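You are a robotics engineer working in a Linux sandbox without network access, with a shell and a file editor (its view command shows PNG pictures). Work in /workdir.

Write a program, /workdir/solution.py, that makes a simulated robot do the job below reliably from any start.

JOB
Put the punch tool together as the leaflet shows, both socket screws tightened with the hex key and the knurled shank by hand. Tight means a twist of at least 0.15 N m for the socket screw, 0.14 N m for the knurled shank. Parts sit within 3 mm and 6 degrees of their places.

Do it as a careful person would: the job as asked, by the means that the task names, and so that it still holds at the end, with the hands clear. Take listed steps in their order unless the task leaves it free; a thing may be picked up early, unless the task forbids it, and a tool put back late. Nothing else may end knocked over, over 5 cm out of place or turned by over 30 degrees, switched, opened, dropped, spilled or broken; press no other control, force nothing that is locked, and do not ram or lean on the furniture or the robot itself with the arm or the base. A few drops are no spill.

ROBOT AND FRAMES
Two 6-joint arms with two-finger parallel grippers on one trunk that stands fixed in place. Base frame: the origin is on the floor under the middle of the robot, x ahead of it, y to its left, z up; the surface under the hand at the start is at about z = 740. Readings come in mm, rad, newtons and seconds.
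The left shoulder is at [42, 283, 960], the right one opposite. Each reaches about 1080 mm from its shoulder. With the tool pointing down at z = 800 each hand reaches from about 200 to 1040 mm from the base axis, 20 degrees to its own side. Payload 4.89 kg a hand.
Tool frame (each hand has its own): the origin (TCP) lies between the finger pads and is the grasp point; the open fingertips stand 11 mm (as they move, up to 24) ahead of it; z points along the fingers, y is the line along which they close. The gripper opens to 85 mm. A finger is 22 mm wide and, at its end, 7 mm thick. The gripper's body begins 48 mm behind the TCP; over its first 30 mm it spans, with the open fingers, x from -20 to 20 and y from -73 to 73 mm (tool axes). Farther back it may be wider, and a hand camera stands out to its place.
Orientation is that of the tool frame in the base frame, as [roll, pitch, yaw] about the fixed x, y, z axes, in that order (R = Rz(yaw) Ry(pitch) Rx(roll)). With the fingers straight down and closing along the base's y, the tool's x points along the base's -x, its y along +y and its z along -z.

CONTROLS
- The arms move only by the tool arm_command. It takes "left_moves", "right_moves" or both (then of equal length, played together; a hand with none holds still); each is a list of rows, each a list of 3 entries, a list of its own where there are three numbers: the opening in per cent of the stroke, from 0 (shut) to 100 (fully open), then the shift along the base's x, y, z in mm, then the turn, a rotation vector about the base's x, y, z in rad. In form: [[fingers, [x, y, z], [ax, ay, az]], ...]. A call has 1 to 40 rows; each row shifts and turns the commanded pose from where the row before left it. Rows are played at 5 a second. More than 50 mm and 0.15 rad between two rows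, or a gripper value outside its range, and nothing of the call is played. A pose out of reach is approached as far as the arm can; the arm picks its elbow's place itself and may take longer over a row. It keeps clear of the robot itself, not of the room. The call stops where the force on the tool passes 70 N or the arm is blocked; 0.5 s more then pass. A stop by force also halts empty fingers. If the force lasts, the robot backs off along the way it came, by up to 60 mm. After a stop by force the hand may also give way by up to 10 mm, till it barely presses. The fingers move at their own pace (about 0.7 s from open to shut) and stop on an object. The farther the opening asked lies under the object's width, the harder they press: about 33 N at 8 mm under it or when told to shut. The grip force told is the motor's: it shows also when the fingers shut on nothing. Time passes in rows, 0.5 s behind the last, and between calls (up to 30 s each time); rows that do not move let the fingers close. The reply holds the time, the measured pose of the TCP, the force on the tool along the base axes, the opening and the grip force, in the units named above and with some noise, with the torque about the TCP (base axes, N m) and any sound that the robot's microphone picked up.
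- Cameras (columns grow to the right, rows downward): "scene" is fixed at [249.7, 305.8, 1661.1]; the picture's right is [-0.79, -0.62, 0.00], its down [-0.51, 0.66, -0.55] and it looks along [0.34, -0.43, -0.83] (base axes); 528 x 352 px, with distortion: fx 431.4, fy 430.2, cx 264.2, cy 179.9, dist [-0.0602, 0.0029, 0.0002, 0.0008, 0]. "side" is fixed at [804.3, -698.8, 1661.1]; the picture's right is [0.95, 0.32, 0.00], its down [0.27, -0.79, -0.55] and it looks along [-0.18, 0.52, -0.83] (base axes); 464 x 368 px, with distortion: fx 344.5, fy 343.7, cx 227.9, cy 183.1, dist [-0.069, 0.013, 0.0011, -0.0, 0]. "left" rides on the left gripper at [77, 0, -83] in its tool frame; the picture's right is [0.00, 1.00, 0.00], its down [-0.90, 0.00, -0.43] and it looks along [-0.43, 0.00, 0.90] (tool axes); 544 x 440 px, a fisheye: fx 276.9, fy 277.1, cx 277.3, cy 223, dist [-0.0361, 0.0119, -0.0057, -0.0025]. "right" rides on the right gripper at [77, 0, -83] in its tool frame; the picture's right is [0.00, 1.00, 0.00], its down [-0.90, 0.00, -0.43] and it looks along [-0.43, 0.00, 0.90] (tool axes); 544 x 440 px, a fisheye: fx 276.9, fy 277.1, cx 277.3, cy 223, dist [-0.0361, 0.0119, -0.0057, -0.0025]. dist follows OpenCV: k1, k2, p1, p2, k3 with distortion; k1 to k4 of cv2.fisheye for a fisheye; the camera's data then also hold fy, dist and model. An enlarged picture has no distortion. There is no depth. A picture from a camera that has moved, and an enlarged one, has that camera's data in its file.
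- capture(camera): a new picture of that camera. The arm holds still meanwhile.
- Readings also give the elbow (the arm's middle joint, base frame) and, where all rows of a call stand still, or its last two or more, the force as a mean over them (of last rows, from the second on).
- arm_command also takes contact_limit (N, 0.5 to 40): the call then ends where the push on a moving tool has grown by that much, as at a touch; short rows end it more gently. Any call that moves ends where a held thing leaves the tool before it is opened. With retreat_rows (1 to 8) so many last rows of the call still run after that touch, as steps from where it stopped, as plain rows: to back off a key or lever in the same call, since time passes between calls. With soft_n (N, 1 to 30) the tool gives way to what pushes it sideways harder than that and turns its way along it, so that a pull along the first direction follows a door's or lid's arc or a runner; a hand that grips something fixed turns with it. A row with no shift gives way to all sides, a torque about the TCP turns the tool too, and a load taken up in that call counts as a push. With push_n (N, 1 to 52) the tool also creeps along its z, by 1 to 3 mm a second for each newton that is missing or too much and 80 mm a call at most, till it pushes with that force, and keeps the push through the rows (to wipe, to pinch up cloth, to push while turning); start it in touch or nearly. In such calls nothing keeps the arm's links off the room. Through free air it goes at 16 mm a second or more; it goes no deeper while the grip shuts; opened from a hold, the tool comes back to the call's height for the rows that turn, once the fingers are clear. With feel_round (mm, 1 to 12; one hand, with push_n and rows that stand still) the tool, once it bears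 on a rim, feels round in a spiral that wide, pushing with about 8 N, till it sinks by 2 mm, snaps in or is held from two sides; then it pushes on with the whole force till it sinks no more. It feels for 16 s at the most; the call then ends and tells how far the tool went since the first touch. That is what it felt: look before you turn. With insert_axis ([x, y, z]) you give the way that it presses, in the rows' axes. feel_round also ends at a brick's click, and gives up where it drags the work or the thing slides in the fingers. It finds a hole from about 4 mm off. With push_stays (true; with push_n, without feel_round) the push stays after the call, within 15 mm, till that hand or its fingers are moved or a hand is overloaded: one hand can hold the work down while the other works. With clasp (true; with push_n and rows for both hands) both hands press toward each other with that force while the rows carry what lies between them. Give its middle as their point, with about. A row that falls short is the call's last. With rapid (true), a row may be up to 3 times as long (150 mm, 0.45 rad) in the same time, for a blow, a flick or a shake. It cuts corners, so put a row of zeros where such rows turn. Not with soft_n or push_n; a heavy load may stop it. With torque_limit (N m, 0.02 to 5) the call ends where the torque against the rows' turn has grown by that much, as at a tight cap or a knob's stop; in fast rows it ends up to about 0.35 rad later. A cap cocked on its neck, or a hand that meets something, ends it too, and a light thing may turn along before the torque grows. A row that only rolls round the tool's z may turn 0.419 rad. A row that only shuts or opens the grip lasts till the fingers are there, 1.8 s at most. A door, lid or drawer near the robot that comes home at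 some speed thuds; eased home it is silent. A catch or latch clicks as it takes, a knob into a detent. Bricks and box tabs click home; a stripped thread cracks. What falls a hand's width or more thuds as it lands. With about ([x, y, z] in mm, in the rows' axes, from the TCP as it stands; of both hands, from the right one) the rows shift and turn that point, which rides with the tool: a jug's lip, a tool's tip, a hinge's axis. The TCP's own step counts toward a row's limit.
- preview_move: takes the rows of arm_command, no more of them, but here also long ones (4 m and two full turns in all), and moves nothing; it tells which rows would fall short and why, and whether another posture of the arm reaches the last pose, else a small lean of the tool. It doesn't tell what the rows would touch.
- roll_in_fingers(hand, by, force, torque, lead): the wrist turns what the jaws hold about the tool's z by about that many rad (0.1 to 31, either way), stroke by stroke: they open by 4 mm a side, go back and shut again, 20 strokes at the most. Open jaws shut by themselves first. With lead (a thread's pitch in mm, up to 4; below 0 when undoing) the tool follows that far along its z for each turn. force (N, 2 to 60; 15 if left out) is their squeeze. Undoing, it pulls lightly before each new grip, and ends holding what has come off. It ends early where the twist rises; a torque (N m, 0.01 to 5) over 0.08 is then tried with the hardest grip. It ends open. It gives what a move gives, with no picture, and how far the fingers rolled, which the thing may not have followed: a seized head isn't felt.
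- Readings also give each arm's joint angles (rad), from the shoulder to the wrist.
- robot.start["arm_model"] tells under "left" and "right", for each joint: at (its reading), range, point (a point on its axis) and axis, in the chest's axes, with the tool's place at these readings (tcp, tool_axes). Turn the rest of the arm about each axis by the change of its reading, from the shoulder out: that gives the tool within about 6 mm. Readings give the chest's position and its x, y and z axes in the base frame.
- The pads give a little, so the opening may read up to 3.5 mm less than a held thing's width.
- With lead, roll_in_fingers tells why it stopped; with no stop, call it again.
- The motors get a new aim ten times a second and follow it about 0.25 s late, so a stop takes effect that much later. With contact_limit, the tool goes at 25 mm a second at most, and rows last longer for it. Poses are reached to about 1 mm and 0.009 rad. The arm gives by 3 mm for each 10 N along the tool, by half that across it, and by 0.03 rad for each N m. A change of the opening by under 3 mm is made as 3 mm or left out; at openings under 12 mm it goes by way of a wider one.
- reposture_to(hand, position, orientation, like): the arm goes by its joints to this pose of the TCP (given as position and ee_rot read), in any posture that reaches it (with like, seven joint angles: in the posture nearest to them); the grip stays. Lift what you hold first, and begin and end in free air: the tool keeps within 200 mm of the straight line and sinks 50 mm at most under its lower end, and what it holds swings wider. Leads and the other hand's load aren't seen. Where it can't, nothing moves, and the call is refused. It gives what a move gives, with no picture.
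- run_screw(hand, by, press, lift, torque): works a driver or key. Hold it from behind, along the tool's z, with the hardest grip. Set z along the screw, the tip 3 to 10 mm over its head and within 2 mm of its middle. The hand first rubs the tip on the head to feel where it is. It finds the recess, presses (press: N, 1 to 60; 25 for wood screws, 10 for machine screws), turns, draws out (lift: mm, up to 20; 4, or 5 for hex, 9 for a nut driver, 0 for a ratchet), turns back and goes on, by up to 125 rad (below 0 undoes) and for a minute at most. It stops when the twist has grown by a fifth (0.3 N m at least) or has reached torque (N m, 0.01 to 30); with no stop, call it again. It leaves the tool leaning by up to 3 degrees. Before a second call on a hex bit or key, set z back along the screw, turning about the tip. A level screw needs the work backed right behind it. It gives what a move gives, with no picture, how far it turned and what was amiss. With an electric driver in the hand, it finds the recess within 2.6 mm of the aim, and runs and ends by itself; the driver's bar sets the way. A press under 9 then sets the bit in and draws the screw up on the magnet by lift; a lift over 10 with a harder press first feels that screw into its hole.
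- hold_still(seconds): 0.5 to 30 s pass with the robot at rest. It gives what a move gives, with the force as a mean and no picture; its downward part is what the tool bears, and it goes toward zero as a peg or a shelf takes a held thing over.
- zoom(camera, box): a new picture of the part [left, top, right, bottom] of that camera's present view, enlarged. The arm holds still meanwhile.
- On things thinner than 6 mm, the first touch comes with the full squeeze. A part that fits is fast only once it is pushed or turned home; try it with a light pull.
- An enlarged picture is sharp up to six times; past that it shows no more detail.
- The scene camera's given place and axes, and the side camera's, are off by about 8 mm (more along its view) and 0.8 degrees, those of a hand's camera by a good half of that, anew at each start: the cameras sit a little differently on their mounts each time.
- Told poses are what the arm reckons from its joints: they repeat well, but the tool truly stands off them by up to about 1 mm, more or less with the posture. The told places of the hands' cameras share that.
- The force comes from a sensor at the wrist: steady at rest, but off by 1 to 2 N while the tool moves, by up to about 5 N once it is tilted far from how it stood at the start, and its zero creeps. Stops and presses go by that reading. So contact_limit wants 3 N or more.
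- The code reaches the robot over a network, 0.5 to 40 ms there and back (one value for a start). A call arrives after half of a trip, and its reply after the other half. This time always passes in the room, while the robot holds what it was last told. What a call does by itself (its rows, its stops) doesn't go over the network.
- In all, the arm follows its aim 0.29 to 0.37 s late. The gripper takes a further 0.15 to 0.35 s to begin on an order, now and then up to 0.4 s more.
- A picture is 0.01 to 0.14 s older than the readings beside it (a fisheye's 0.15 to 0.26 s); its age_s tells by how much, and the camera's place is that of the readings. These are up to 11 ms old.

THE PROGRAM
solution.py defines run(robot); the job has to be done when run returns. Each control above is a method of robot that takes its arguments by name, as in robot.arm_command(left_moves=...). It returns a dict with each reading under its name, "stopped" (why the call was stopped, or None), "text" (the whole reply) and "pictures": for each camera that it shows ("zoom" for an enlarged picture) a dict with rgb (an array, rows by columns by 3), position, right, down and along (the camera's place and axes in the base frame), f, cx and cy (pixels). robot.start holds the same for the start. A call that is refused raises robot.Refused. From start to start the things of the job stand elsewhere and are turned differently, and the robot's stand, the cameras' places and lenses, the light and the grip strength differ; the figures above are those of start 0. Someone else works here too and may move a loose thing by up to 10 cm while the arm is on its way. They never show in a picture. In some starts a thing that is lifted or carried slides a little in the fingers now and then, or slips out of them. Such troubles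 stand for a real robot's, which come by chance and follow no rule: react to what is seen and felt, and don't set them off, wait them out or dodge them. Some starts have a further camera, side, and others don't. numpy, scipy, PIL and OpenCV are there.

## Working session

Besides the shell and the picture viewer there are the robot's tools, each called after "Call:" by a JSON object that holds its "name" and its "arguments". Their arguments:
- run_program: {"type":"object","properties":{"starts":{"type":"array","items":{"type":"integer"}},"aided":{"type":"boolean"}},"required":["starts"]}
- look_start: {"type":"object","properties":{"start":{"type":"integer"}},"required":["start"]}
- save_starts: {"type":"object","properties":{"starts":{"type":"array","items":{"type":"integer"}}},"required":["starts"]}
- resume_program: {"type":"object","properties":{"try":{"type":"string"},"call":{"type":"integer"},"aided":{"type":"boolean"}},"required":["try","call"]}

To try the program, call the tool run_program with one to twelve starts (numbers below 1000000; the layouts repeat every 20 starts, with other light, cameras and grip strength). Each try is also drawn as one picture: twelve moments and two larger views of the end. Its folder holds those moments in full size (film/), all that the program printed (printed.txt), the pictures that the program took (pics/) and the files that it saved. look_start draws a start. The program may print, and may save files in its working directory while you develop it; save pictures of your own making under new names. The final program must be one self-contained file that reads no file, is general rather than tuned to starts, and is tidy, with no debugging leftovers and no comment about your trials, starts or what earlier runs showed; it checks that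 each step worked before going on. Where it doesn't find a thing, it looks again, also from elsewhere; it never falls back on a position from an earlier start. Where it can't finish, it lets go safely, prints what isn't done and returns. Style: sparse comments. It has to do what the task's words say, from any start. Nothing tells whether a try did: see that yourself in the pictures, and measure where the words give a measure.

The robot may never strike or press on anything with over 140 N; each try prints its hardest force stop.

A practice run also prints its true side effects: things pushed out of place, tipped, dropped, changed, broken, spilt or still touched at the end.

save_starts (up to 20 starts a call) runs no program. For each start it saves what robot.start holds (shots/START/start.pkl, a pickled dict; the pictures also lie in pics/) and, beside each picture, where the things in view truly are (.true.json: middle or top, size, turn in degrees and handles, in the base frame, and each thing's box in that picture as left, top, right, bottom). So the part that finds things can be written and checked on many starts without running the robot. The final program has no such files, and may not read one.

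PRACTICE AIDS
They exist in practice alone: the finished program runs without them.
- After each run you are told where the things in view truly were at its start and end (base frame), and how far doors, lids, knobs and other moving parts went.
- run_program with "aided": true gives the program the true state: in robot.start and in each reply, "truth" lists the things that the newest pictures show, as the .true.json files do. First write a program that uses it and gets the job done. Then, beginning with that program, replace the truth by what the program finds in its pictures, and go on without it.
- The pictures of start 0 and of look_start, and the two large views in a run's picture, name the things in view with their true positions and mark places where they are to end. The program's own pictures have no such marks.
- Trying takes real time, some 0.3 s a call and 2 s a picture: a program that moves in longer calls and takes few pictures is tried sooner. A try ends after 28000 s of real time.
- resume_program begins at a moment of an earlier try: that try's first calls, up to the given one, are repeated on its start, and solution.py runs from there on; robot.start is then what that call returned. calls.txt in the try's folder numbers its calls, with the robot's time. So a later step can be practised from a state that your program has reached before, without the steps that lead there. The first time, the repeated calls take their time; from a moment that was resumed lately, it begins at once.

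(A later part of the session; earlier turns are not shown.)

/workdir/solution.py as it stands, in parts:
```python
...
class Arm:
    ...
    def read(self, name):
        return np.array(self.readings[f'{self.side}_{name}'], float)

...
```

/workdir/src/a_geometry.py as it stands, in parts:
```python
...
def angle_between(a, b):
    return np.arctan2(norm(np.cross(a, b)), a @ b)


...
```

Call:
{"name": "run_program", "arguments": {"starts": [180,181,182,184,186,188,190,192,194,196,198,199]}}

```text
start 180: the program ran to its end; ended at 1569 s after 736 calls; force stops 0; side effects: none; picture: runs/032_start180/film.png
truly, at the start (base frame, mm): stripper plate middle [845.0, 180.0, 749.0], turned 64.0 degrees; punch bar middle [701.0, -429.0, 766.0], turned -87.0 degrees; head plate middle [762.0, -430.0, 769.0], turned -90.0 degrees; guide pillar middle [715.0, 190.0, 809.0], turned -90.0 degrees; dowel pin middle [665.0, 190.0, 773.0], turned -90.0 degrees; die button middle [461.0, -83.0, 752.0], turned 170.0 degrees; die spring middle [400.0, -408.0, 760.0], turned 86.0 degrees; guide bush middle [758.0, -243.0, 752.0], turned -33.0 degrees; round punch middle [750.0, -9.0, 765.0], turned -62.0 degrees; guide pillar middle [715.0, 140.0, 809.0], turned -90.0 degrees; dowel pin middle [665.0, 140.0, 773.0], turned -90.0 degrees; die button middle [586.0, -328.0, 752.0], turned -8.0 degrees; die spring middle [733.0, -176.0, 760.0], turned -19.0 degrees; guide bush middle [512.0, -476.0, 752.0], turned 11.0 degrees; round punch middle [714.0, -75.0, 765.0], turned 80.0 degrees; socket screw middle [672.0, -8.0, 752.0], turned -69.0 degrees
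truly, at the end (base frame, mm): stripper plate middle [613.0, -150.0, 777.0], turned -90.0 degrees; punch bar middle [600.0, -151.0, 819.0], turned 88.0 degrees; head plate middle [600.0, -150.0, 843.0], turned 88.0 degrees; guide pillar middle [601.0, -68.0, 800.0], turned -124.0 degrees; dowel pin middle [628.0, -102.0, 774.0], turned -120.0 degrees; die button middle [600.0, -198.0, 766.0], turned 138.0 degrees; die spring middle [601.0, -68.0, 788.0], turned 114.0 degrees; guide bush middle [598.0, -232.0, 821.0], turned -5.0 degrees; round punch middle [601.0, -103.0, 808.0], turned -103.0 degrees; guide pillar middle [598.0, -232.0, 800.0], turned 166.0 degrees; dowel pin middle [628.0, -198.0, 773.0], turned -120.0 degrees; die button middle [601.0, -103.0, 766.0], turned 22.0 degrees; die spring middle [599.0, -232.0, 788.0], turned 8.0 degrees; guide bush middle [602.0, -68.0, 821.0], turned 38.0 degrees; round punch middle [599.0, -198.0, 808.0], turned 32.0 degrees; socket screw middle [628.0, -132.0, 777.0], turned -63.0 degrees
The punch tool is put together.

start 181: the program ran to its end; ended at 1586 s after 733 calls; force stops 0; side effects: none; picture: runs/032_start181/film.png
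truly, at the start (base frame, mm): stripper plate middle [462.0, 169.0, 749.0], turned 39.0 degrees; punch bar middle [707.0, -332.0, 766.0], turned -89.0 degrees; head plate middle [762.0, -330.0, 769.0], turned -90.0 degrees; guide pillar middle [715.0, 290.0, 809.0], turned -90.0 degrees; dowel pin middle [665.0, 290.0, 773.0], turned -90.0 degrees; die button middle [629.0, -358.0, 752.0], turned 168.0 degrees; die spring middle [513.0, -3.0, 760.0], turned 127.0 degrees; guide bush middle [727.0, -484.0, 752.0], turned -55.0 degrees; round punch middle [779.0, 180.0, 765.0], turned 102.0 degrees; guide pillar middle [715.0, 240.0, 809.0], turned -90.0 degrees; dowel pin middle [665.0, 240.0, 773.0], turned -90.0 degrees; die button middle [750.0, -133.0, 752.0], turned -142.0 degrees; die spring middle [575.0, -215.0, 760.0], turned -53.0 degrees; guide bush middle [476.0, -264.0, 752.0], turned 63.0 degrees; round punch middle [733.0, 23.0, 765.0], turned 10.0 degrees; socket screw middle [665.0, 190.0, 771.0], turned -90.0 degrees
truly, at the end (base frame, mm): stripper plate middle [614.0, -50.0, 777.0], turned -90.0 degrees; punch bar middle [601.0, -51.0, 819.0], turned 89.0 degrees; head plate middle [602.0, -51.0, 842.0], turned -91.0 degrees; guide pillar middle [600.0, -133.0, 800.0], turned 167.0 degrees; dowel pin middle [629.0, -2.0, 773.0], turned -120.0 degrees; die button middle [601.0, -99.0, 766.0], turned -169.0 degrees; die spring middle [601.0, 31.0, 788.0], turned 94.0 degrees; guide bush middle [603.0, 31.0, 821.0], turned -25.0 degrees; round punch middle [600.0, -99.0, 808.0], turned 55.0 degrees; guide pillar middle [602.0, 31.0, 800.0], turned -123.0 degrees; dowel pin middle [629.0, -98.0, 773.0], turned -122.0 degrees; die button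 middle [601.0, -2.0, 766.0], turned -113.0 degrees; die spring middle [600.0, -133.0, 788.0], turned -52.0 degrees; guide bush middle [600.0, -133.0, 821.0], turned 95.0 degrees; round punch middle [601.0, -3.0, 808.0], turned -35.0 degrees; socket screw middle [628.0, -68.0, 777.0], turned -140.0 degrees
The punch tool is put together.

start 182: the program ran to its end; ended at 1588 s after 745 calls; force stops 0; side effects: none; picture: runs/032_start182/film.png
truly, at the start (base frame, mm): stripper plate middle [441.0, 2.0, 749.0], turned 149.0 degrees; punch bar middle [698.0, -430.0, 766.0], turned -90.0 degrees; head plate middle [753.0, -431.0, 769.0], turned -87.0 degrees; guide pillar middle [715.0, 190.0, 809.0], turned -90.0 degrees; dowel pin middle [665.0, 190.0, 773.0], turned -90.0 degrees; die button middle [595.0, -312.0, 752.0], turned 54.0 degrees; die spring middle [754.0, -145.0, 760.0], turned -45.0 degrees; guide bush middle [435.0, -414.0, 752.0], turned -83.0 degrees; round punch middle [798.0, 58.0, 765.0], turned 42.0 degrees; guide pillar middle [715.0, 140.0, 809.0], turned -90.0 degrees; dowel pin middle [665.0, 140.0, 773.0], turned -90.0 degrees; die button middle [561.0, -433.0, 752.0], turned 85.0 degrees; die spring middle [702.0, -197.0, 760.0], turned -47.0 degrees; guide bush middle [465.0, -178.0, 752.0], turned 18.0 degrees; round punch middle [798.0, -46.0, 765.0], turned 146.0 degrees; socket screw middle [670.0, 7.0, 757.0], turned -125.0 degrees
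truly, at the end (base frame, mm): stripper plate middle [613.0, -150.0, 777.0], turned -90.0 degrees; punch bar middle [600.0, -150.0, 819.0], turned -91.0 degrees; head plate middle [600.0, -151.0, 843.0], turned 89.0 degrees; guide pillar middle [599.0, -232.0, 800.0], turned 168.0 degrees; dowel pin middle [628.0, -102.0, 773.0], turned -120.0 degrees; die button middle [600.0, -198.0, 766.0], turned 85.0 degrees; die spring middle [600.0, -68.0, 788.0], turned -16.0 degrees; guide bush middle [599.0, -233.0, 821.0], turned -53.0 degrees; round punch middle [601.0, -102.0, 808.0], turned -2.0 degrees; guide pillar middle [601.0, -69.0, 800.0], turned -123.0 degrees; dowel pin middle [628.0, -198.0, 773.0], turned -121.0 degrees; die button middle [601.0, -102.0, 766.0], turned 116.0 degrees; die spring middle [599.0, -233.0, 788.0], turned 6.0 degrees; guide bush middle [601.0, -69.0, 821.0], turned 47.0 degrees; round punch middle [599.0, -198.0, 808.0], turned 101.0 degrees; socket screw middle [628.0, -132.0, 777.0], turned 44.0 degrees
The punch tool is put together.

start 184: the program ran to its end; ended at 1432 s after 689 calls; force stops 0; side effects: none; picture: runs/032_start184/film.png
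truly, at the start (base frame, mm): stripper plate middle [449.0, 129.0, 749.0], turned -83.0 degrees; punch bar middle [648.0, -280.0, 766.0], turned -90.0 degrees; head plate middle [712.0, -280.0, 769.0], turned -90.0 degrees; guide pillar middle [665.0, 340.0, 809.0], turned -90.0 degrees; dowel pin middle [615.0, 340.0, 773.0], turned -90.0 degrees; die button middle [750.0, 88.0, 752.0], turned 140.0 degrees; die spring middle [739.0, -39.0, 760.0], turned -138.0 degrees; guide bush middle [390.0, -304.0, 752.0], turned -163.0 degrees; round punch middle [774.0, 225.0, 765.0], turned 125.0 degrees; guide pillar middle [665.0, 290.0, 809.0], turned -90.0 degrees; dowel pin middle [615.0, 290.0, 773.0], turned -90.0 degrees; die button middle [381.0, 23.0, 752.0], turned -28.0 degrees; die spring middle [564.0, -313.0, 760.0], turned -130.0 degrees; guide bush middle [680.0, -105.0, 752.0], turned 150.0 degrees; round punch middle [764.0, 130.0, 765.0], turned 42.0 degrees; socket screw middle [744.0, 211.0, 745.0], turned -2.0 degrees
truly, at the end (base frame, mm): stripper plate middle [563.0, 1.0, 777.0], turned -90.0 degrees; punch bar middle [550.0, 0.0, 819.0], turned -91.0 degrees; head plate middle [550.0, 0.0, 842.0], turned -90.0 degrees; guide pillar middle [550.0, 82.0, 800.0], turned -123.0 degrees; dowel pin middle [578.0, 48.0, 773.0], turned -119.0 degrees; die button middle [550.0, 48.0, 766.0], turned 52.0 degrees; die spring middle [550.0, 82.0, 788.0], turned -110.0 degrees; guide bush middle [551.0, 82.0, 821.0], turned -135.0 degrees; round punch middle [550.0, 48.0, 808.0], turned 81.0 degrees; guide pillar middle [550.0, -82.0, 800.0], turned 169.0 degrees; dowel pin middle [578.0, -48.0, 773.0], turned -120.0 degrees; die button middle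 [550.0, -48.0, 766.0], turned 4.0 degrees; die spring middle [550.0, -82.0, 788.0], turned -96.0 degrees; guide bush middle [549.0, -82.0, 821.0], turned 179.0 degrees; round punch middle [549.0, -48.0, 808.0], turned -12.0 degrees; socket screw middle [578.0, 18.0, 777.0], turned 131.0 degrees
The punch tool is put together.

start 186: the program ran to its end; ended at 1413 s after 675 calls; force stops 0; side effects: none; picture: runs/032_start186/film.png
truly, at the start (base frame, mm): stripper plate middle [468.0, -74.0, 749.0], turned 125.0 degrees; punch bar middle [707.0, -432.0, 766.0], turned -94.0 degrees; head plate middle [762.0, -430.0, 769.0], turned -90.0 degrees; guide pillar middle [715.0, 190.0, 809.0], turned -90.0 degrees; dowel pin middle [665.0, 190.0, 773.0], turned -90.0 degrees; die button middle [512.0, -206.0, 752.0], turned -35.0 degrees; die spring middle [767.0, -78.0, 760.0], turned 50.0 degrees; guide bush middle [481.0, -327.0, 752.0], turned -137.0 degrees; round punch middle [761.0, 45.0, 765.0], turned -115.0 degrees; guide pillar middle [715.0, 140.0, 809.0], turned -90.0 degrees; dowel pin middle [665.0, 140.0, 773.0], turned -90.0 degrees; die button middle [813.0, -223.0, 752.0], turned -166.0 degrees; die spring middle [703.0, -208.0, 760.0], turned -13.0 degrees; guide bush middle [527.0, -520.0, 752.0], turned -38.0 degrees; round punch middle [830.0, 29.0, 765.0], turned -41.0 degrees; socket screw middle [665.0, 90.0, 771.0], turned -90.0 degrees
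truly, at the end (base frame, mm): stripper plate middle [613.0, -151.0, 777.0], turned -90.0 degrees; punch bar middle [600.0, -151.0, 819.0], turned -91.0 degrees; head plate middle [600.0, -150.0, 842.0], turned 89.0 degrees; guide pillar middle [601.0, -68.0, 800.0], turned -123.0 degrees; dowel pin middle [628.0, -103.0, 773.0], turned -121.0 degrees; die button middle [600.0, -199.0, 766.0], turned 6.0 degrees; die spring middle [601.0, -68.0, 788.0], turned 20.0 degrees; guide bush middle [598.0, -232.0, 821.0], turned -107.0 degrees; round punch middle [599.0, -198.0, 808.0], turned -161.0 degrees; guide pillar middle [599.0, -232.0, 800.0], turned 168.0 degrees; dowel pin middle [628.0, -199.0, 773.0], turned -122.0 degrees; die button middle [600.0, -103.0, 766.0], turned -127.0 degrees; die spring middle [599.0, -233.0, 788.0], turned 29.0 degrees; guide bush middle [601.0, -68.0, 821.0], turned -11.0 degrees; round punch middle [600.0, -103.0, 808.0], turned -87.0 degrees; socket screw middle [628.0, -168.0, 777.0], turned -154.0 degrees
The punch tool is put together.

start 188: the program ran to its end; ended at 1558 s after 722 calls; force stops 0; side effects: none; picture: runs/032_start188/film.png
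truly, at the start (base frame, mm): stripper plate middle [681.0, -90.0, 749.0], turned -107.0 degrees; punch bar middle [648.0, -280.0, 766.0], turned -90.0 degrees; head plate middle [699.0, -280.0, 769.0], turned -92.0 degrees; guide pillar middle [665.0, 340.0, 809.0], turned -90.0 degrees; dowel pin middle [615.0, 340.0, 773.0], turned -90.0 degrees; die button middle [715.0, 14.0, 752.0], turned 136.0 degrees; die spring middle [472.0, -350.0, 760.0], turned 94.0 degrees; guide bush middle [397.0, 3.0, 752.0], turned -176.0 degrees; round punch middle [760.0, 266.0, 765.0], turned 138.0 degrees; guide pillar middle [665.0, 290.0, 809.0], turned -90.0 degrees; dowel pin middle [615.0, 290.0, 773.0], turned -90.0 degrees; die button middle [545.0, 145.0, 752.0], turned 158.0 degrees; die spring middle [561.0, -291.0, 760.0], turned -92.0 degrees; guide bush middle [783.0, -262.0, 752.0], turned 51.0 degrees; round punch middle [748.0, 220.0, 765.0], turned -74.0 degrees; socket screw middle [705.0, 267.0, 745.0], turned 115.0 degrees
truly, at the end (base frame, mm): stripper plate middle [563.0, -1.0, 777.0], turned -90.0 degrees; punch bar middle [550.0, 0.0, 820.0], turned -91.0 degrees; head plate middle [550.0, -1.0, 843.0], turned -91.0 degrees; guide pillar middle [549.0, -83.0, 800.0], turned 167.0 degrees; dowel pin middle [578.0, 47.0, 773.0], turned -120.0 degrees; die button middle [550.0, 48.0, 766.0], turned 167.0 degrees; die spring middle [550.0, 82.0, 788.0], turned 124.0 degrees; guide bush middle [551.0, 81.0, 821.0], turned -149.0 degrees; round punch middle [551.0, 47.0, 809.0], turned 91.0 degrees; guide pillar middle [551.0, 81.0, 800.0], turned -123.0 degrees; die button middle [550.0, -48.0, 766.0], turned 127.0 degrees; die spring middle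 [549.0, -83.0, 788.0], turned -63.0 degrees; guide bush middle [549.0, -83.0, 821.0], turned 5.0 degrees; round punch middle [549.0, -49.0, 808.0], turned -121.0 degrees; socket screw middle [578.0, 18.0, 777.0], turned 28.0 degrees; socket screw middle [578.0, -18.0, 777.0], turned 110.0 degrees
The punch tool is put together.

start 190: the program ran to its end; ended at 1438 s after 672 calls; force stops 0; side effects: none; picture: runs/032_start190/film.png
truly, at the start (base frame, mm): stripper plate middle [665.0, 360.0, 749.0], turned 133.0 degrees; punch bar middle [648.0, -380.0, 766.0], turned -90.0 degrees; head plate middle [712.0, -380.0, 769.0], turned -90.0 degrees; guide pillar middle [665.0, 240.0, 809.0], turned -90.0 degrees; dowel pin middle [615.0, 240.0, 773.0], turned -90.0 degrees; die button middle [663.0, -155.0, 752.0], turned -58.0 degrees; die spring middle [759.0, -166.0, 760.0], turned -47.0 degrees; guide bush middle [532.0, -311.0, 752.0], turned 107.0 degrees; round punch middle [702.0, 136.0, 765.0], turned 92.0 degrees; guide pillar middle [665.0, 190.0, 809.0], turned -90.0 degrees; dowel pin middle [615.0, 190.0, 773.0], turned -90.0 degrees; die button middle [576.0, -246.0, 752.0], turned 29.0 degrees; die spring middle [644.0, -76.0, 760.0], turned 80.0 degrees; guide bush middle [680.0, -217.0, 752.0], turned 56.0 degrees; round punch middle [716.0, -11.0, 765.0], turned 131.0 degrees; socket screw middle [615.0, 140.0, 771.0], turned -90.0 degrees
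truly, at the end (base frame, mm): stripper plate middle [563.0, -101.0, 777.0], turned -90.0 degrees; punch bar middle [550.0, -101.0, 819.0], turned 88.0 degrees; head plate middle [550.0, -101.0, 842.0], turned 89.0 degrees; guide pillar middle [548.0, -183.0, 800.0], turned 167.0 degrees; dowel pin middle [578.0, -53.0, 773.0], turned -116.0 degrees; die button middle [550.0, -53.0, 766.0], turned -39.0 degrees; die spring middle [548.0, -183.0, 788.0], turned -18.0 degrees; guide bush middle [547.0, -183.0, 821.0], turned 134.0 degrees; round punch middle [551.0, -53.0, 808.0], turned 63.0 degrees; guide pillar middle [551.0, -19.0, 800.0], turned -121.0 degrees; die button middle [550.0, -149.0, 766.0], turned 52.0 degrees; die spring middle [551.0, -19.0, 788.0], turned 107.0 degrees; guide bush middle [552.0, -19.0, 821.0], turned 83.0 degrees; round punch middle [549.0, -149.0, 808.0], turned 83.0 degrees; socket screw middle [578.0, -119.0, 777.0], turned -135.0 degrees; socket screw middle [578.0, -83.0, 777.0], turned 136.0 degrees
The punch tool is put together.

start 192: the program ran to its end; ended at 1528 s after 723 calls; force stops 0; side effects: none; picture: runs/032_start192/film.png
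truly, at the start (base frame, mm): stripper plate middle [521.0, -119.0, 749.0], turned -89.0 degrees; punch bar middle [698.0, -430.0, 766.0], turned -90.0 degrees; head plate middle [762.0, -430.0, 769.0], turned -90.0 degrees; guide pillar middle [715.0, 190.0, 809.0], turned -90.0 degrees; dowel pin middle [665.0, 190.0, 773.0], turned -90.0 degrees; die button middle [444.0, -219.0, 752.0], turned -157.0 degrees; die spring middle [764.0, -171.0, 760.0], turned -128.0 degrees; guide bush middle [640.0, -559.0, 752.0], turned 14.0 degrees; round punch middle [781.0, 93.0, 765.0], turned -65.0 degrees; guide pillar middle [715.0, 140.0, 809.0], turned -90.0 degrees; dowel pin middle [665.0, 140.0, 773.0], turned -90.0 degrees; die button middle [732.0, -229.0, 752.0], turned 6.0 degrees; die spring middle [433.0, -77.0, 760.0], turned -87.0 degrees; guide bush middle [421.0, -423.0, 752.0], turned -179.0 degrees; round punch middle [792.0, 45.0, 765.0], turned 63.0 degrees; socket screw middle [665.0, 90.0, 771.0], turned -90.0 degrees
truly, at the end (base frame, mm): stripper plate middle [613.0, -149.0, 777.0], turned -90.0 degrees; punch bar middle [601.0, -150.0, 819.0], turned 89.0 degrees; head plate middle [601.0, -150.0, 842.0], turned 89.0 degrees; guide pillar middle [601.0, -68.0, 800.0], turned -124.0 degrees; die button middle [601.0, -198.0, 766.0], turned -127.0 degrees; die spring middle [601.0, -68.0, 788.0], turned -98.0 degrees; guide bush middle [602.0, -68.0, 821.0], turned 44.0 degrees; round punch middle [600.0, -197.0, 808.0], turned -103.0 degrees; guide pillar middle [599.0, -232.0, 800.0], turned -178.0 degrees; dowel pin middle [628.0, -102.0, 773.0], turned -120.0 degrees; die button middle [601.0, -102.0, 766.0], turned 8.0 degrees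; die spring middle [600.0, -232.0, 788.0], turned -119.0 degrees; guide bush middle [599.0, -232.0, 821.0], turned -151.0 degrees; round punch middle [601.0, -102.0, 808.0], turned 16.0 degrees; socket screw middle [628.0, -168.0, 777.0], turned -131.0 degrees; socket screw middle [628.0, -132.0, 777.0], turned 102.0 degrees
Trying again: the round punch slipped out of the fingers.
The punch tool is put together.

start 194: the program ran to its end; ended at 1491 s after 700 calls; force stops 0; side effects: none; picture: runs/032_start194/film.png
truly, at the start (base frame, mm): stripper plate middle [466.0, 46.0, 749.0], turned 121.0 degrees; punch bar middle [698.0, -380.0, 766.0], turned -90.0 degrees; head plate middle [762.0, -380.0, 769.0], turned -90.0 degrees; guide pillar middle [715.0, 240.0, 809.0], turned -90.0 degrees; dowel pin middle [665.0, 240.0, 773.0], turned -90.0 degrees; die button middle [447.0, -399.0, 752.0], turned 145.0 degrees; die spring middle [774.0, -227.0, 760.0], turned 165.0 degrees; guide bush middle [507.0, -302.0, 752.0], turned 180.0 degrees; round punch middle [751.0, 224.0, 765.0], turned 137.0 degrees; guide pillar middle [715.0, 190.0, 809.0], turned -90.0 degrees; dowel pin middle [665.0, 190.0, 773.0], turned -90.0 degrees; die button middle [719.0, -120.0, 752.0], turned -134.0 degrees; die spring middle [691.0, -248.0, 760.0], turned 83.0 degrees; guide bush middle [596.0, -391.0, 752.0], turned -123.0 degrees; round punch middle [750.0, 104.0, 765.0], turned 31.0 degrees; socket screw middle [608.0, 189.0, 745.0], turned 56.0 degrees
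truly, at the end (base frame, mm): stripper plate middle [613.0, -100.0, 777.0], turned -90.0 degrees; punch bar middle [599.0, -101.0, 819.0], turned 90.0 degrees; head plate middle [599.0, -101.0, 842.0], turned 90.0 degrees; guide pillar middle [600.0, -18.0, 800.0], turned -124.0 degrees; dowel pin middle [628.0, -52.0, 773.0], turned -119.0 degrees; die button middle [600.0, -148.0, 766.0], turned -178.0 degrees; die spring middle [599.0, -183.0, 788.0], turned -174.0 degrees; guide bush middle [600.0, -19.0, 821.0], turned -152.0 degrees; round punch middle [599.0, -148.0, 808.0], turned 91.0 degrees; guide pillar middle [599.0, -183.0, 800.0], turned 168.0 degrees; dowel pin middle [628.0, -148.0, 773.0], turned -120.0 degrees; die button middle [601.0, -52.0, 766.0], turned -103.0 degrees; die spring middle [600.0, -18.0, 788.0], turned 176.0 degrees; guide bush middle [598.0, -183.0, 821.0], turned -95.0 degrees; socket screw middle [628.0, -82.0, 777.0], turned 118.0 degrees; knurled shank middle [599.0, -101.0, 859.0], turned -139.0 degrees
The punch tool is put together.

start 196: the program ran to its end; ended at 1521 s after 727 calls; force stops 0; side effects: none; picture: runs/032_start196/film.png
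truly, at the start (base frame, mm): stripper plate middle [442.0, 119.0, 749.0], turned 71.0 degrees; punch bar middle [698.0, -330.0, 766.0], turned -90.0 degrees; head plate middle [752.0, -333.0, 769.0], turned -91.0 degrees; guide pillar middle [715.0, 290.0, 809.0], turned -90.0 degrees; dowel pin middle [665.0, 290.0, 773.0], turned -90.0 degrees; die button middle [482.0, -132.0, 752.0], turned -4.0 degrees; die spring middle [635.0, -414.0, 760.0], turned 54.0 degrees; guide bush middle [482.0, 17.0, 752.0], turned -63.0 degrees; round punch middle [742.0, 175.0, 765.0], turned 69.0 degrees; guide pillar middle [715.0, 240.0, 809.0], turned -90.0 degrees; dowel pin middle [665.0, 240.0, 773.0], turned -90.0 degrees; die button middle [688.0, -23.0, 752.0], turned 121.0 degrees; die spring middle [443.0, -424.0, 760.0], turned -174.0 degrees; guide bush middle [619.0, -357.0, 752.0], turned 95.0 degrees; round punch middle [736.0, 40.0, 765.0], turned -71.0 degrees; socket screw middle [621.0, 170.0, 745.0], turned 12.0 degrees
truly, at the end (base frame, mm): stripper plate middle [613.0, -50.0, 777.0], turned -90.0 degrees; punch bar middle [600.0, -50.0, 819.0], turned -91.0 degrees; head plate middle [599.0, -50.0, 843.0], turned -91.0 degrees; guide pillar middle [599.0, -132.0, 800.0], turned 167.0 degrees; dowel pin middle [628.0, -2.0, 773.0], turned -121.0 degrees; die button middle [600.0, -2.0, 766.0], turned -99.0 degrees; die spring middle [600.0, 32.0, 788.0], turned 84.0 degrees; guide bush middle [598.0, -133.0, 821.0], turned -95.0 degrees; round punch middle [601.0, -2.0, 808.0], turned 68.0 degrees; guide pillar middle [601.0, 32.0, 800.0], turned -105.0 degrees; dowel pin middle [628.0, -98.0, 773.0], turned -120.0 degrees; die button middle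 [601.0, -98.0, 766.0], turned 150.0 degrees; die spring middle [599.0, -132.0, 788.0], turned -101.0 degrees; guide bush middle [601.0, 31.0, 821.0], turned 122.0 degrees; round punch middle [599.0, -98.0, 808.0], turned -114.0 degrees; socket screw middle [628.0, -32.0, 777.0], turned 144.0 degrees
Trying again: the die button slipped out of the fingers.
The punch tool is put together.

start 198: the program ran to its end; ended at 1624 s after 751 calls; force stops 0; side effects: none; picture: runs/032_start198/film.png
truly, at the start (base frame, mm): stripper plate middle [458.0, -185.0, 749.0], turned -83.0 degrees; punch bar middle [648.0, -430.0, 766.0], turned -90.0 degrees; head plate middle [701.0, -427.0, 769.0], turned -89.0 degrees; guide pillar middle [665.0, 190.0, 809.0], turned -90.0 degrees; dowel pin middle [615.0, 190.0, 773.0], turned -90.0 degrees; die button middle [361.0, -139.0, 752.0], turned -16.0 degrees; die spring middle [320.0, -360.0, 760.0], turned 134.0 degrees; guide bush middle [577.0, -369.0, 752.0], turned -121.0 degrees; round punch middle [704.0, -1.0, 765.0], turned 129.0 degrees; guide pillar middle [665.0, 140.0, 809.0], turned -90.0 degrees; dowel pin middle [615.0, 140.0, 773.0], turned -90.0 degrees; die button middle [517.0, -477.0, 752.0], turned 116.0 degrees; die spring middle [746.0, -143.0, 760.0], turned -163.0 degrees; guide bush middle [550.0, -302.0, 752.0], turned -114.0 degrees; round punch middle [718.0, -35.0, 765.0], turned -118.0 degrees; socket screw middle [615.0, 90.0, 771.0], turned -90.0 degrees
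truly, at the end (base frame, mm): stripper plate middle [563.0, -149.0, 777.0], turned -90.0 degrees; punch bar middle [550.0, -150.0, 819.0], turned 89.0 degrees; head plate middle [550.0, -150.0, 842.0], turned 90.0 degrees; guide pillar middle [550.0, -232.0, 800.0], turned 169.0 degrees; die button middle [550.0, -102.0, 766.0], turned 6.0 degrees; die spring middle [549.0, -232.0, 788.0], turned 103.0 degrees; guide bush middle [551.0, -68.0, 821.0], turned -90.0 degrees; round punch middle [551.0, -102.0, 808.0], turned 79.0 degrees; guide pillar middle [551.0, -68.0, 800.0], turned -125.0 degrees; die button middle [551.0, -198.0, 766.0], turned 143.0 degrees; die spring middle [551.0, -68.0, 788.0], turned -128.0 degrees; guide bush middle [549.0, -232.0, 821.0], turned -39.0 degrees; round punch middle [550.0, -198.0, 808.0], turned -129.0 degrees; socket screw middle [578.0, -168.0, 777.0], turned -135.0 degrees; socket screw middle [578.0, -132.0, 777.0], turned 173.0 degrees; knurled shank middle [550.0, -150.0, 859.0], turned -162.0 degrees
Trying again: the socket screw slipped out of the fingers.
Trying again: the die spring slipped out of the fingers.
The punch tool is put together.

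start 199: the program ran to its end; ended at 2182 s after 938 calls; force stops 0; side effects: none; picture: runs/032_start199/film.png
truly, at the start (base frame, mm): stripper plate middle [480.0, 41.0, 749.0], turned 115.0 degrees; punch bar middle [698.0, -330.0, 766.0], turned -90.0 degrees; head plate middle [762.0, -330.0, 769.0], turned -90.0 degrees; guide pillar middle [715.0, 290.0, 809.0], turned -90.0 degrees; dowel pin middle [665.0, 290.0, 773.0], turned -90.0 degrees; die button middle [697.0, -34.0, 752.0], turned 141.0 degrees; die spring middle [602.0, 139.0, 760.0], turned -8.0 degrees; guide bush middle [696.0, -476.0, 752.0], turned 161.0 degrees; round punch middle [784.0, 174.0, 765.0], turned -47.0 degrees; guide pillar middle [715.0, 240.0, 809.0], turned -90.0 degrees; dowel pin middle [665.0, 240.0, 773.0], turned -90.0 degrees; die button middle [622.0, -254.0, 752.0], turned 130.0 degrees; die spring middle [579.0, -347.0, 760.0], turned 117.0 degrees; guide bush middle [770.0, -128.0, 752.0], turned -83.0 degrees; round punch middle [697.0, 66.0, 746.0], turned 16.0 degrees; socket screw middle [632.0, 198.0, 745.0], turned 165.0 degrees
truly, at the end (base frame, mm): stripper plate middle [613.0, -50.0, 777.0], turned -90.0 degrees; punch bar middle [600.0, -51.0, 819.0], turned -91.0 degrees; head plate middle [599.0, -51.0, 842.0], turned -90.0 degrees; guide pillar middle [599.0, -133.0, 800.0], turned 168.0 degrees; dowel pin middle [628.0, -3.0, 774.0], turned -121.0 degrees; die button middle [600.0, -2.0, 766.0], turned 173.0 degrees; die spring middle [600.0, 31.0, 788.0], turned -68.0 degrees; guide bush middle [601.0, 31.0, 821.0], turned -39.0 degrees; round punch middle [599.0, -99.0, 808.0], turned -93.0 degrees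; guide pillar middle [600.0, 31.0, 800.0], turned -42.0 degrees; dowel pin middle [628.0, -98.0, 773.0], turned -121.0 degrees; die button middle [601.0, -99.0, 766.0], turned 159.0 degrees; die spring middle [599.0, -133.0, 788.0], turned 142.0 degrees; guide bush middle [598.0, -133.0, 821.0], turned -53.0 degrees; round punch middle [600.0, -3.0, 808.0], turned 169.0 degrees; socket screw middle [628.0, -32.0, 777.0], turned 165.0 degrees
Trying again: the guide pillar slipped out of the fingers.
Trying again: the guide bush slipped out of the fingers.
The punch tool is put together.
```

```bash
cd /workdir; python3 -c "
import cv2,glob
print(cv2.imread('runs/032_start199/film.png').shape)"; ls runs/032_start199/film | tail -3
```

```text
(1000, 1280, 3)
09_1581s.png
10_1848s.png
11_2182s.png
```

View /workdir/runs/032_start199/film.png

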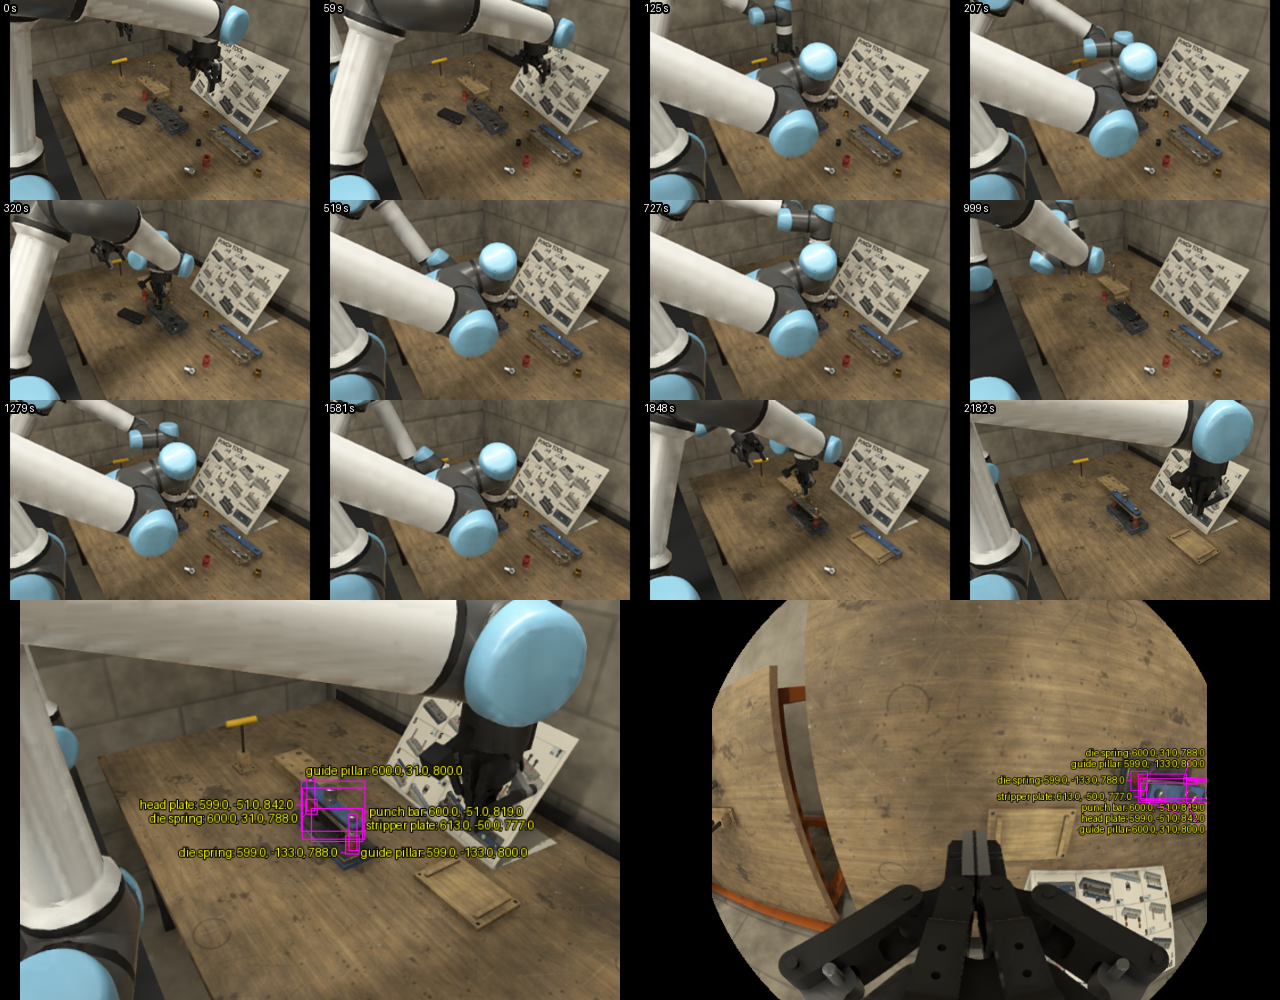

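```bash
cd /workdir && cat > ends.py <<'E'
import cv2,glob,sys,numpy as np
A,B=[],[]
for d in sorted(glob.glob(f'runs/{sys.argv[1]}_*')):
    fs=sorted(glob.glob(d+'/pics/*zoom*.png'),key=lambda f:int(f.split('/')[-1].split('_')[0]))
    im=cv2.resize((255*(cv2.imread(fs[-1])/255.)**.7).astype(np.uint8),(300,300),interpolation=cv2.INTER_AREA);cv2.putText(im,d[-3:],(4,16),0,.6,(0,255,255),2);A.append(im)
    im=cv2.resize(cv2.imread(sorted(glob.glob(d+'/film/*.png'))[-1]),(320,200),interpolation=cv2.INTER_AREA);cv2.putText(im,d[-3:],(4,16),0,.6,(0,255,255),2);B.append(im)
for L,f in ((A,'/tmp/a.png'),(B,'/tmp/b.png')):
    while len(L)%4: L.append(L[0]*0)
    cv2.imwrite(f,np.vstack([np.hstack(L[i:i+4]) for i in range(0,len(L),4)]))
E
python3 ends.py 032
```

```text
(no output)
```

View /tmp/a.png

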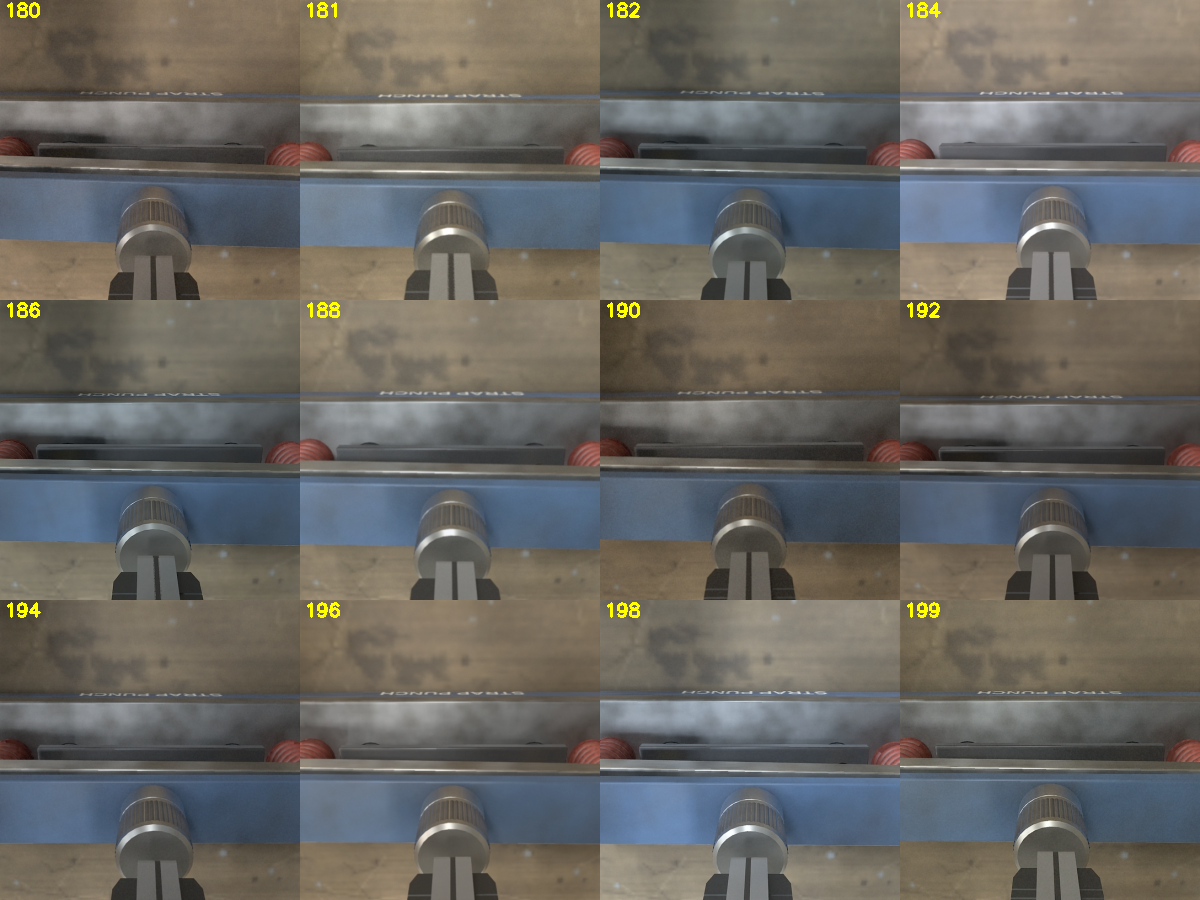

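View /tmp/b.png

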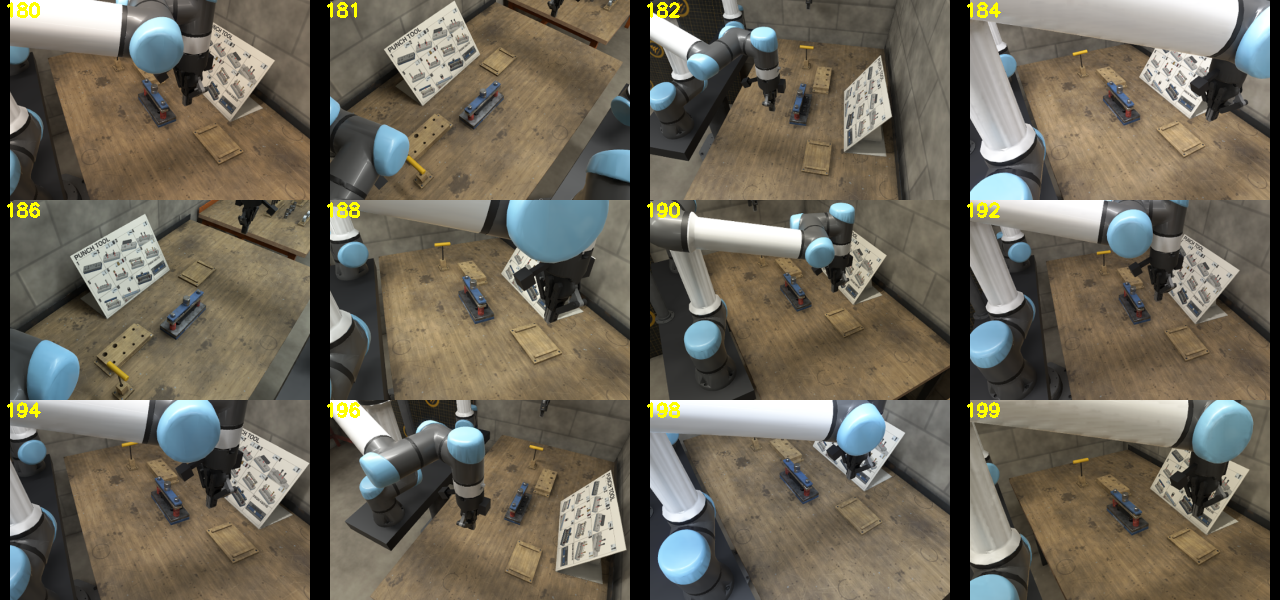

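```bash
cd /workdir && cmp solution.py clean_032.py && python3 - <<'E'
import ast,re,collections
s=open('solution.py').read();t=ast.parse(s)
words=collections.Counter(re.findall(r'[A-Za-z_]\w*',re.sub(r'""".*?"""|#.*?\n','',s,flags=re.S)))
defs=[n.name for n in ast.walk(t) if isinstance(n,(ast.FunctionDef,ast.ClassDef))]+[n.id for b in t.body if isinstance(b,ast.Assign) for n in ast.walk(b.targets[0]) if isinstance(n,ast.Name)]
print('unused',[d for d in defs if words[d]<2 and not d.startswith('__')])
attrs=collections.defaultdict(set)
for n in ast.walk(t):
    if isinstance(n,ast.Attribute): attrs[n.attr].add(type(n.ctx).__name__)
print('write-only',[a for a,c in attrs.items() if c=={'Store'}])
for f in ast.walk(t):
    if isinstance(f,ast.FunctionDef):
        st={n.id for n in ast.walk(f) if isinstance(n,ast.Name) and isinstance(n.ctx,ast.Store)}|{a.arg for a in f.args.args}
        ld={n.id for n in ast.walk(f) if isinstance(n,ast.Name) and isinstance(n.ctx,ast.Load)}
        if st-ld-{'_','self'}: print(f.name,st-ld-{'_','self'})
print(max(map(len,s.split('\n'))))
E
grep -n '#' solution.py | cut -c1-150; grep -n -e 'print(' -e 'import ' -e truth solution.py | cut -c1-140
```

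```text
unused ['angle_between', 'run']
write-only []
edges {'eye'}
120
17:# ---------------------------------------------------------------- geometry
249:# ---------------------------------------------------------------- the parts
285:# In the leaflet's order: the part, where its foot sits on the base, and how far above that it starts to enter.
299:# The width between the pads, the height of the fingertips in a straight grip, and that of a slanted grip.
303:# The hand leans a little against the key's axis, so that its camera sees the tip past the handle.
326:# ---------------------------------------------------------------- pictures
736:# ---------------------------------------------------------------- the bench
1055:# ---------------------------------------------------------------- the arms
1057:GIVE = 0.3  # mm for each N along the tool
1126:        # The arm stops in steps of about a millimetre, so its aim is reckoned from the rows.
1273:# ---------------------------------------------------------------- looking and handling
1686:                # The load can only slide between the pads, so the other hand should look along their axis.
1712:            # Held by an edge, a plate is set down aslant, and sinks flat as the fingers leave.
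1768:# ---------------------------------------------------------------- the job
1848:        # In a slanted grip, a push on the rim would only tip the load.
2:import functools
3:import itertools
5:import cv2
6:import numpy as np
7:from numpy.linalg import inv, norm
8:from scipy.optimize import least_squares
9:from scipy.spatial.transform import Rotation
1946:        print(f'Trying again: {mishap}.')
2083:                print(f'While clearing away: {trouble}.')
2098:        print('The punch tool is put together.')
2100:        print(f'Stopped: {trouble}. Not done: {", ".join(shape.name for shape, _, _ in STEPS[done:])}.')
```

```bash
cd /workdir && cmp solution.py clean_032.py && echo same; wc -l solution.py; grep -n "angle_between" -r src/*.py; cat build.py; ls src
```

```text
same
2101 solution.py
src/a_geometry.py:70:def angle_between(a, b):
src/z_debug.py:57:    if views and views[0].fisheye is None and not _G.get('quiet'): log('   search',shape.name,len(views),'d',r[0][:3,3]-start[:3,3],'a %.3f s %.2f'%(angle_between(r[0][:3,2],start[:3,2]),r[1]))
import glob,sys
fs=sorted(glob.glob('/workdir/src/[a-y]_*.py'))+sys.argv[1:]
open('/workdir/solution.py','w').write(''.join(open(f).read() for f in fs))
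a_geometry.py
b_parts.py
c_vision.py
d_survey.py
e_bench.py
f_arm.py
g_handling.py
h_job.py
z_debug.py
```

```bash
cd /workdir && sed -n 60,82p src/a_geometry.py; head -5 src/z_debug.py
```

```text
def heading(angle):
    return np.array([np.cos(angle), np.sin(angle), 0.0])


def bearing(v):
    return np.arctan2(v[1], v[0])


def angle_between(a, b):
    return np.arctan2(norm(np.cross(a, b)), a @ b)


def outermost(points, way):
    """The middle of those points that lie farthest that way."""
    return points[points @ way > (points @ way).max() - 1].mean(0)


def steps(a, b, step):
    n = max(1, int(round(abs(b - a) / step)))
    return a + (b - a) * (np.arange(n) + 0.5) / n



# ---- debug wrappers (not part of the final file)
import os,pickle,time,traceback
cv2.setNumThreads(1)
```

```bash
cd /workdir && python3 - <<'E'
p='src/a_geometry.py'; s=open(p).read()
blk="def angle_between(a, b):\n    return np.arctan2(norm(np.cross(a, b)), a @ b)\n\n\n"
assert s.count(blk)==1
open(p,'w').write(s.replace(blk,''))
p='src/z_debug.py'; s=open(p).read()
open(p,'w').write(s.replace("import os,pickle,time,traceback\n","import os,pickle,time,traceback\n"+blk,1))
E
python3 build.py && diff solution.py clean_032.py; python3 -m pyflakes solution.py 2>&1 | head; python3 -c "import solution; print('ok')"; cp solution.py clean_033.py; cat ends.py
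```

```text
69a70,73
> def angle_between(a, b):
>     return np.arctan2(norm(np.cross(a, b)), a @ b)
> 
> 
python3.13: No module named pyflakes
ok
import cv2,glob,sys,numpy as np
A,B=[],[]
for d in sorted(glob.glob(f'runs/{sys.argv[1]}_*')):
    fs=sorted(glob.glob(d+'/pics/*zoom*.png'),key=lambda f:int(f.split('/')[-1].split('_')[0]))
    im=cv2.resize((255*(cv2.imread(fs[-1])/255.)**.7).astype(np.uint8),(300,300),interpolation=cv2.INTER_AREA);cv2.putText(im,d[-3:],(4,16),0,.6,(0,255,255),2);A.append(im)
    im=cv2.resize(cv2.imread(sorted(glob.glob(d+'/film/*.png'))[-1]),(320,200),interpolation=cv2.INTER_AREA);cv2.putText(im,d[-3:],(4,16),0,.6,(0,255,255),2);B.append(im)
for L,f in ((A,'/tmp/a.png'),(B,'/tmp/b.png')):
    while len(L)%4: L.append(L[0]*0)
    cv2.imwrite(f,np.vstack([np.hstack(L[i:i+4]) for i in range(0,len(L),4)]))
```

```bash
cd /workdir && cmp solution.py clean_033.py && echo same; wc -l solution.py; grep -c "debug" solution.py; ls runs | tail -5
```

```text
same
2097 solution.py
0
032_start192
032_start194
032_start196
032_start198
032_start199
```

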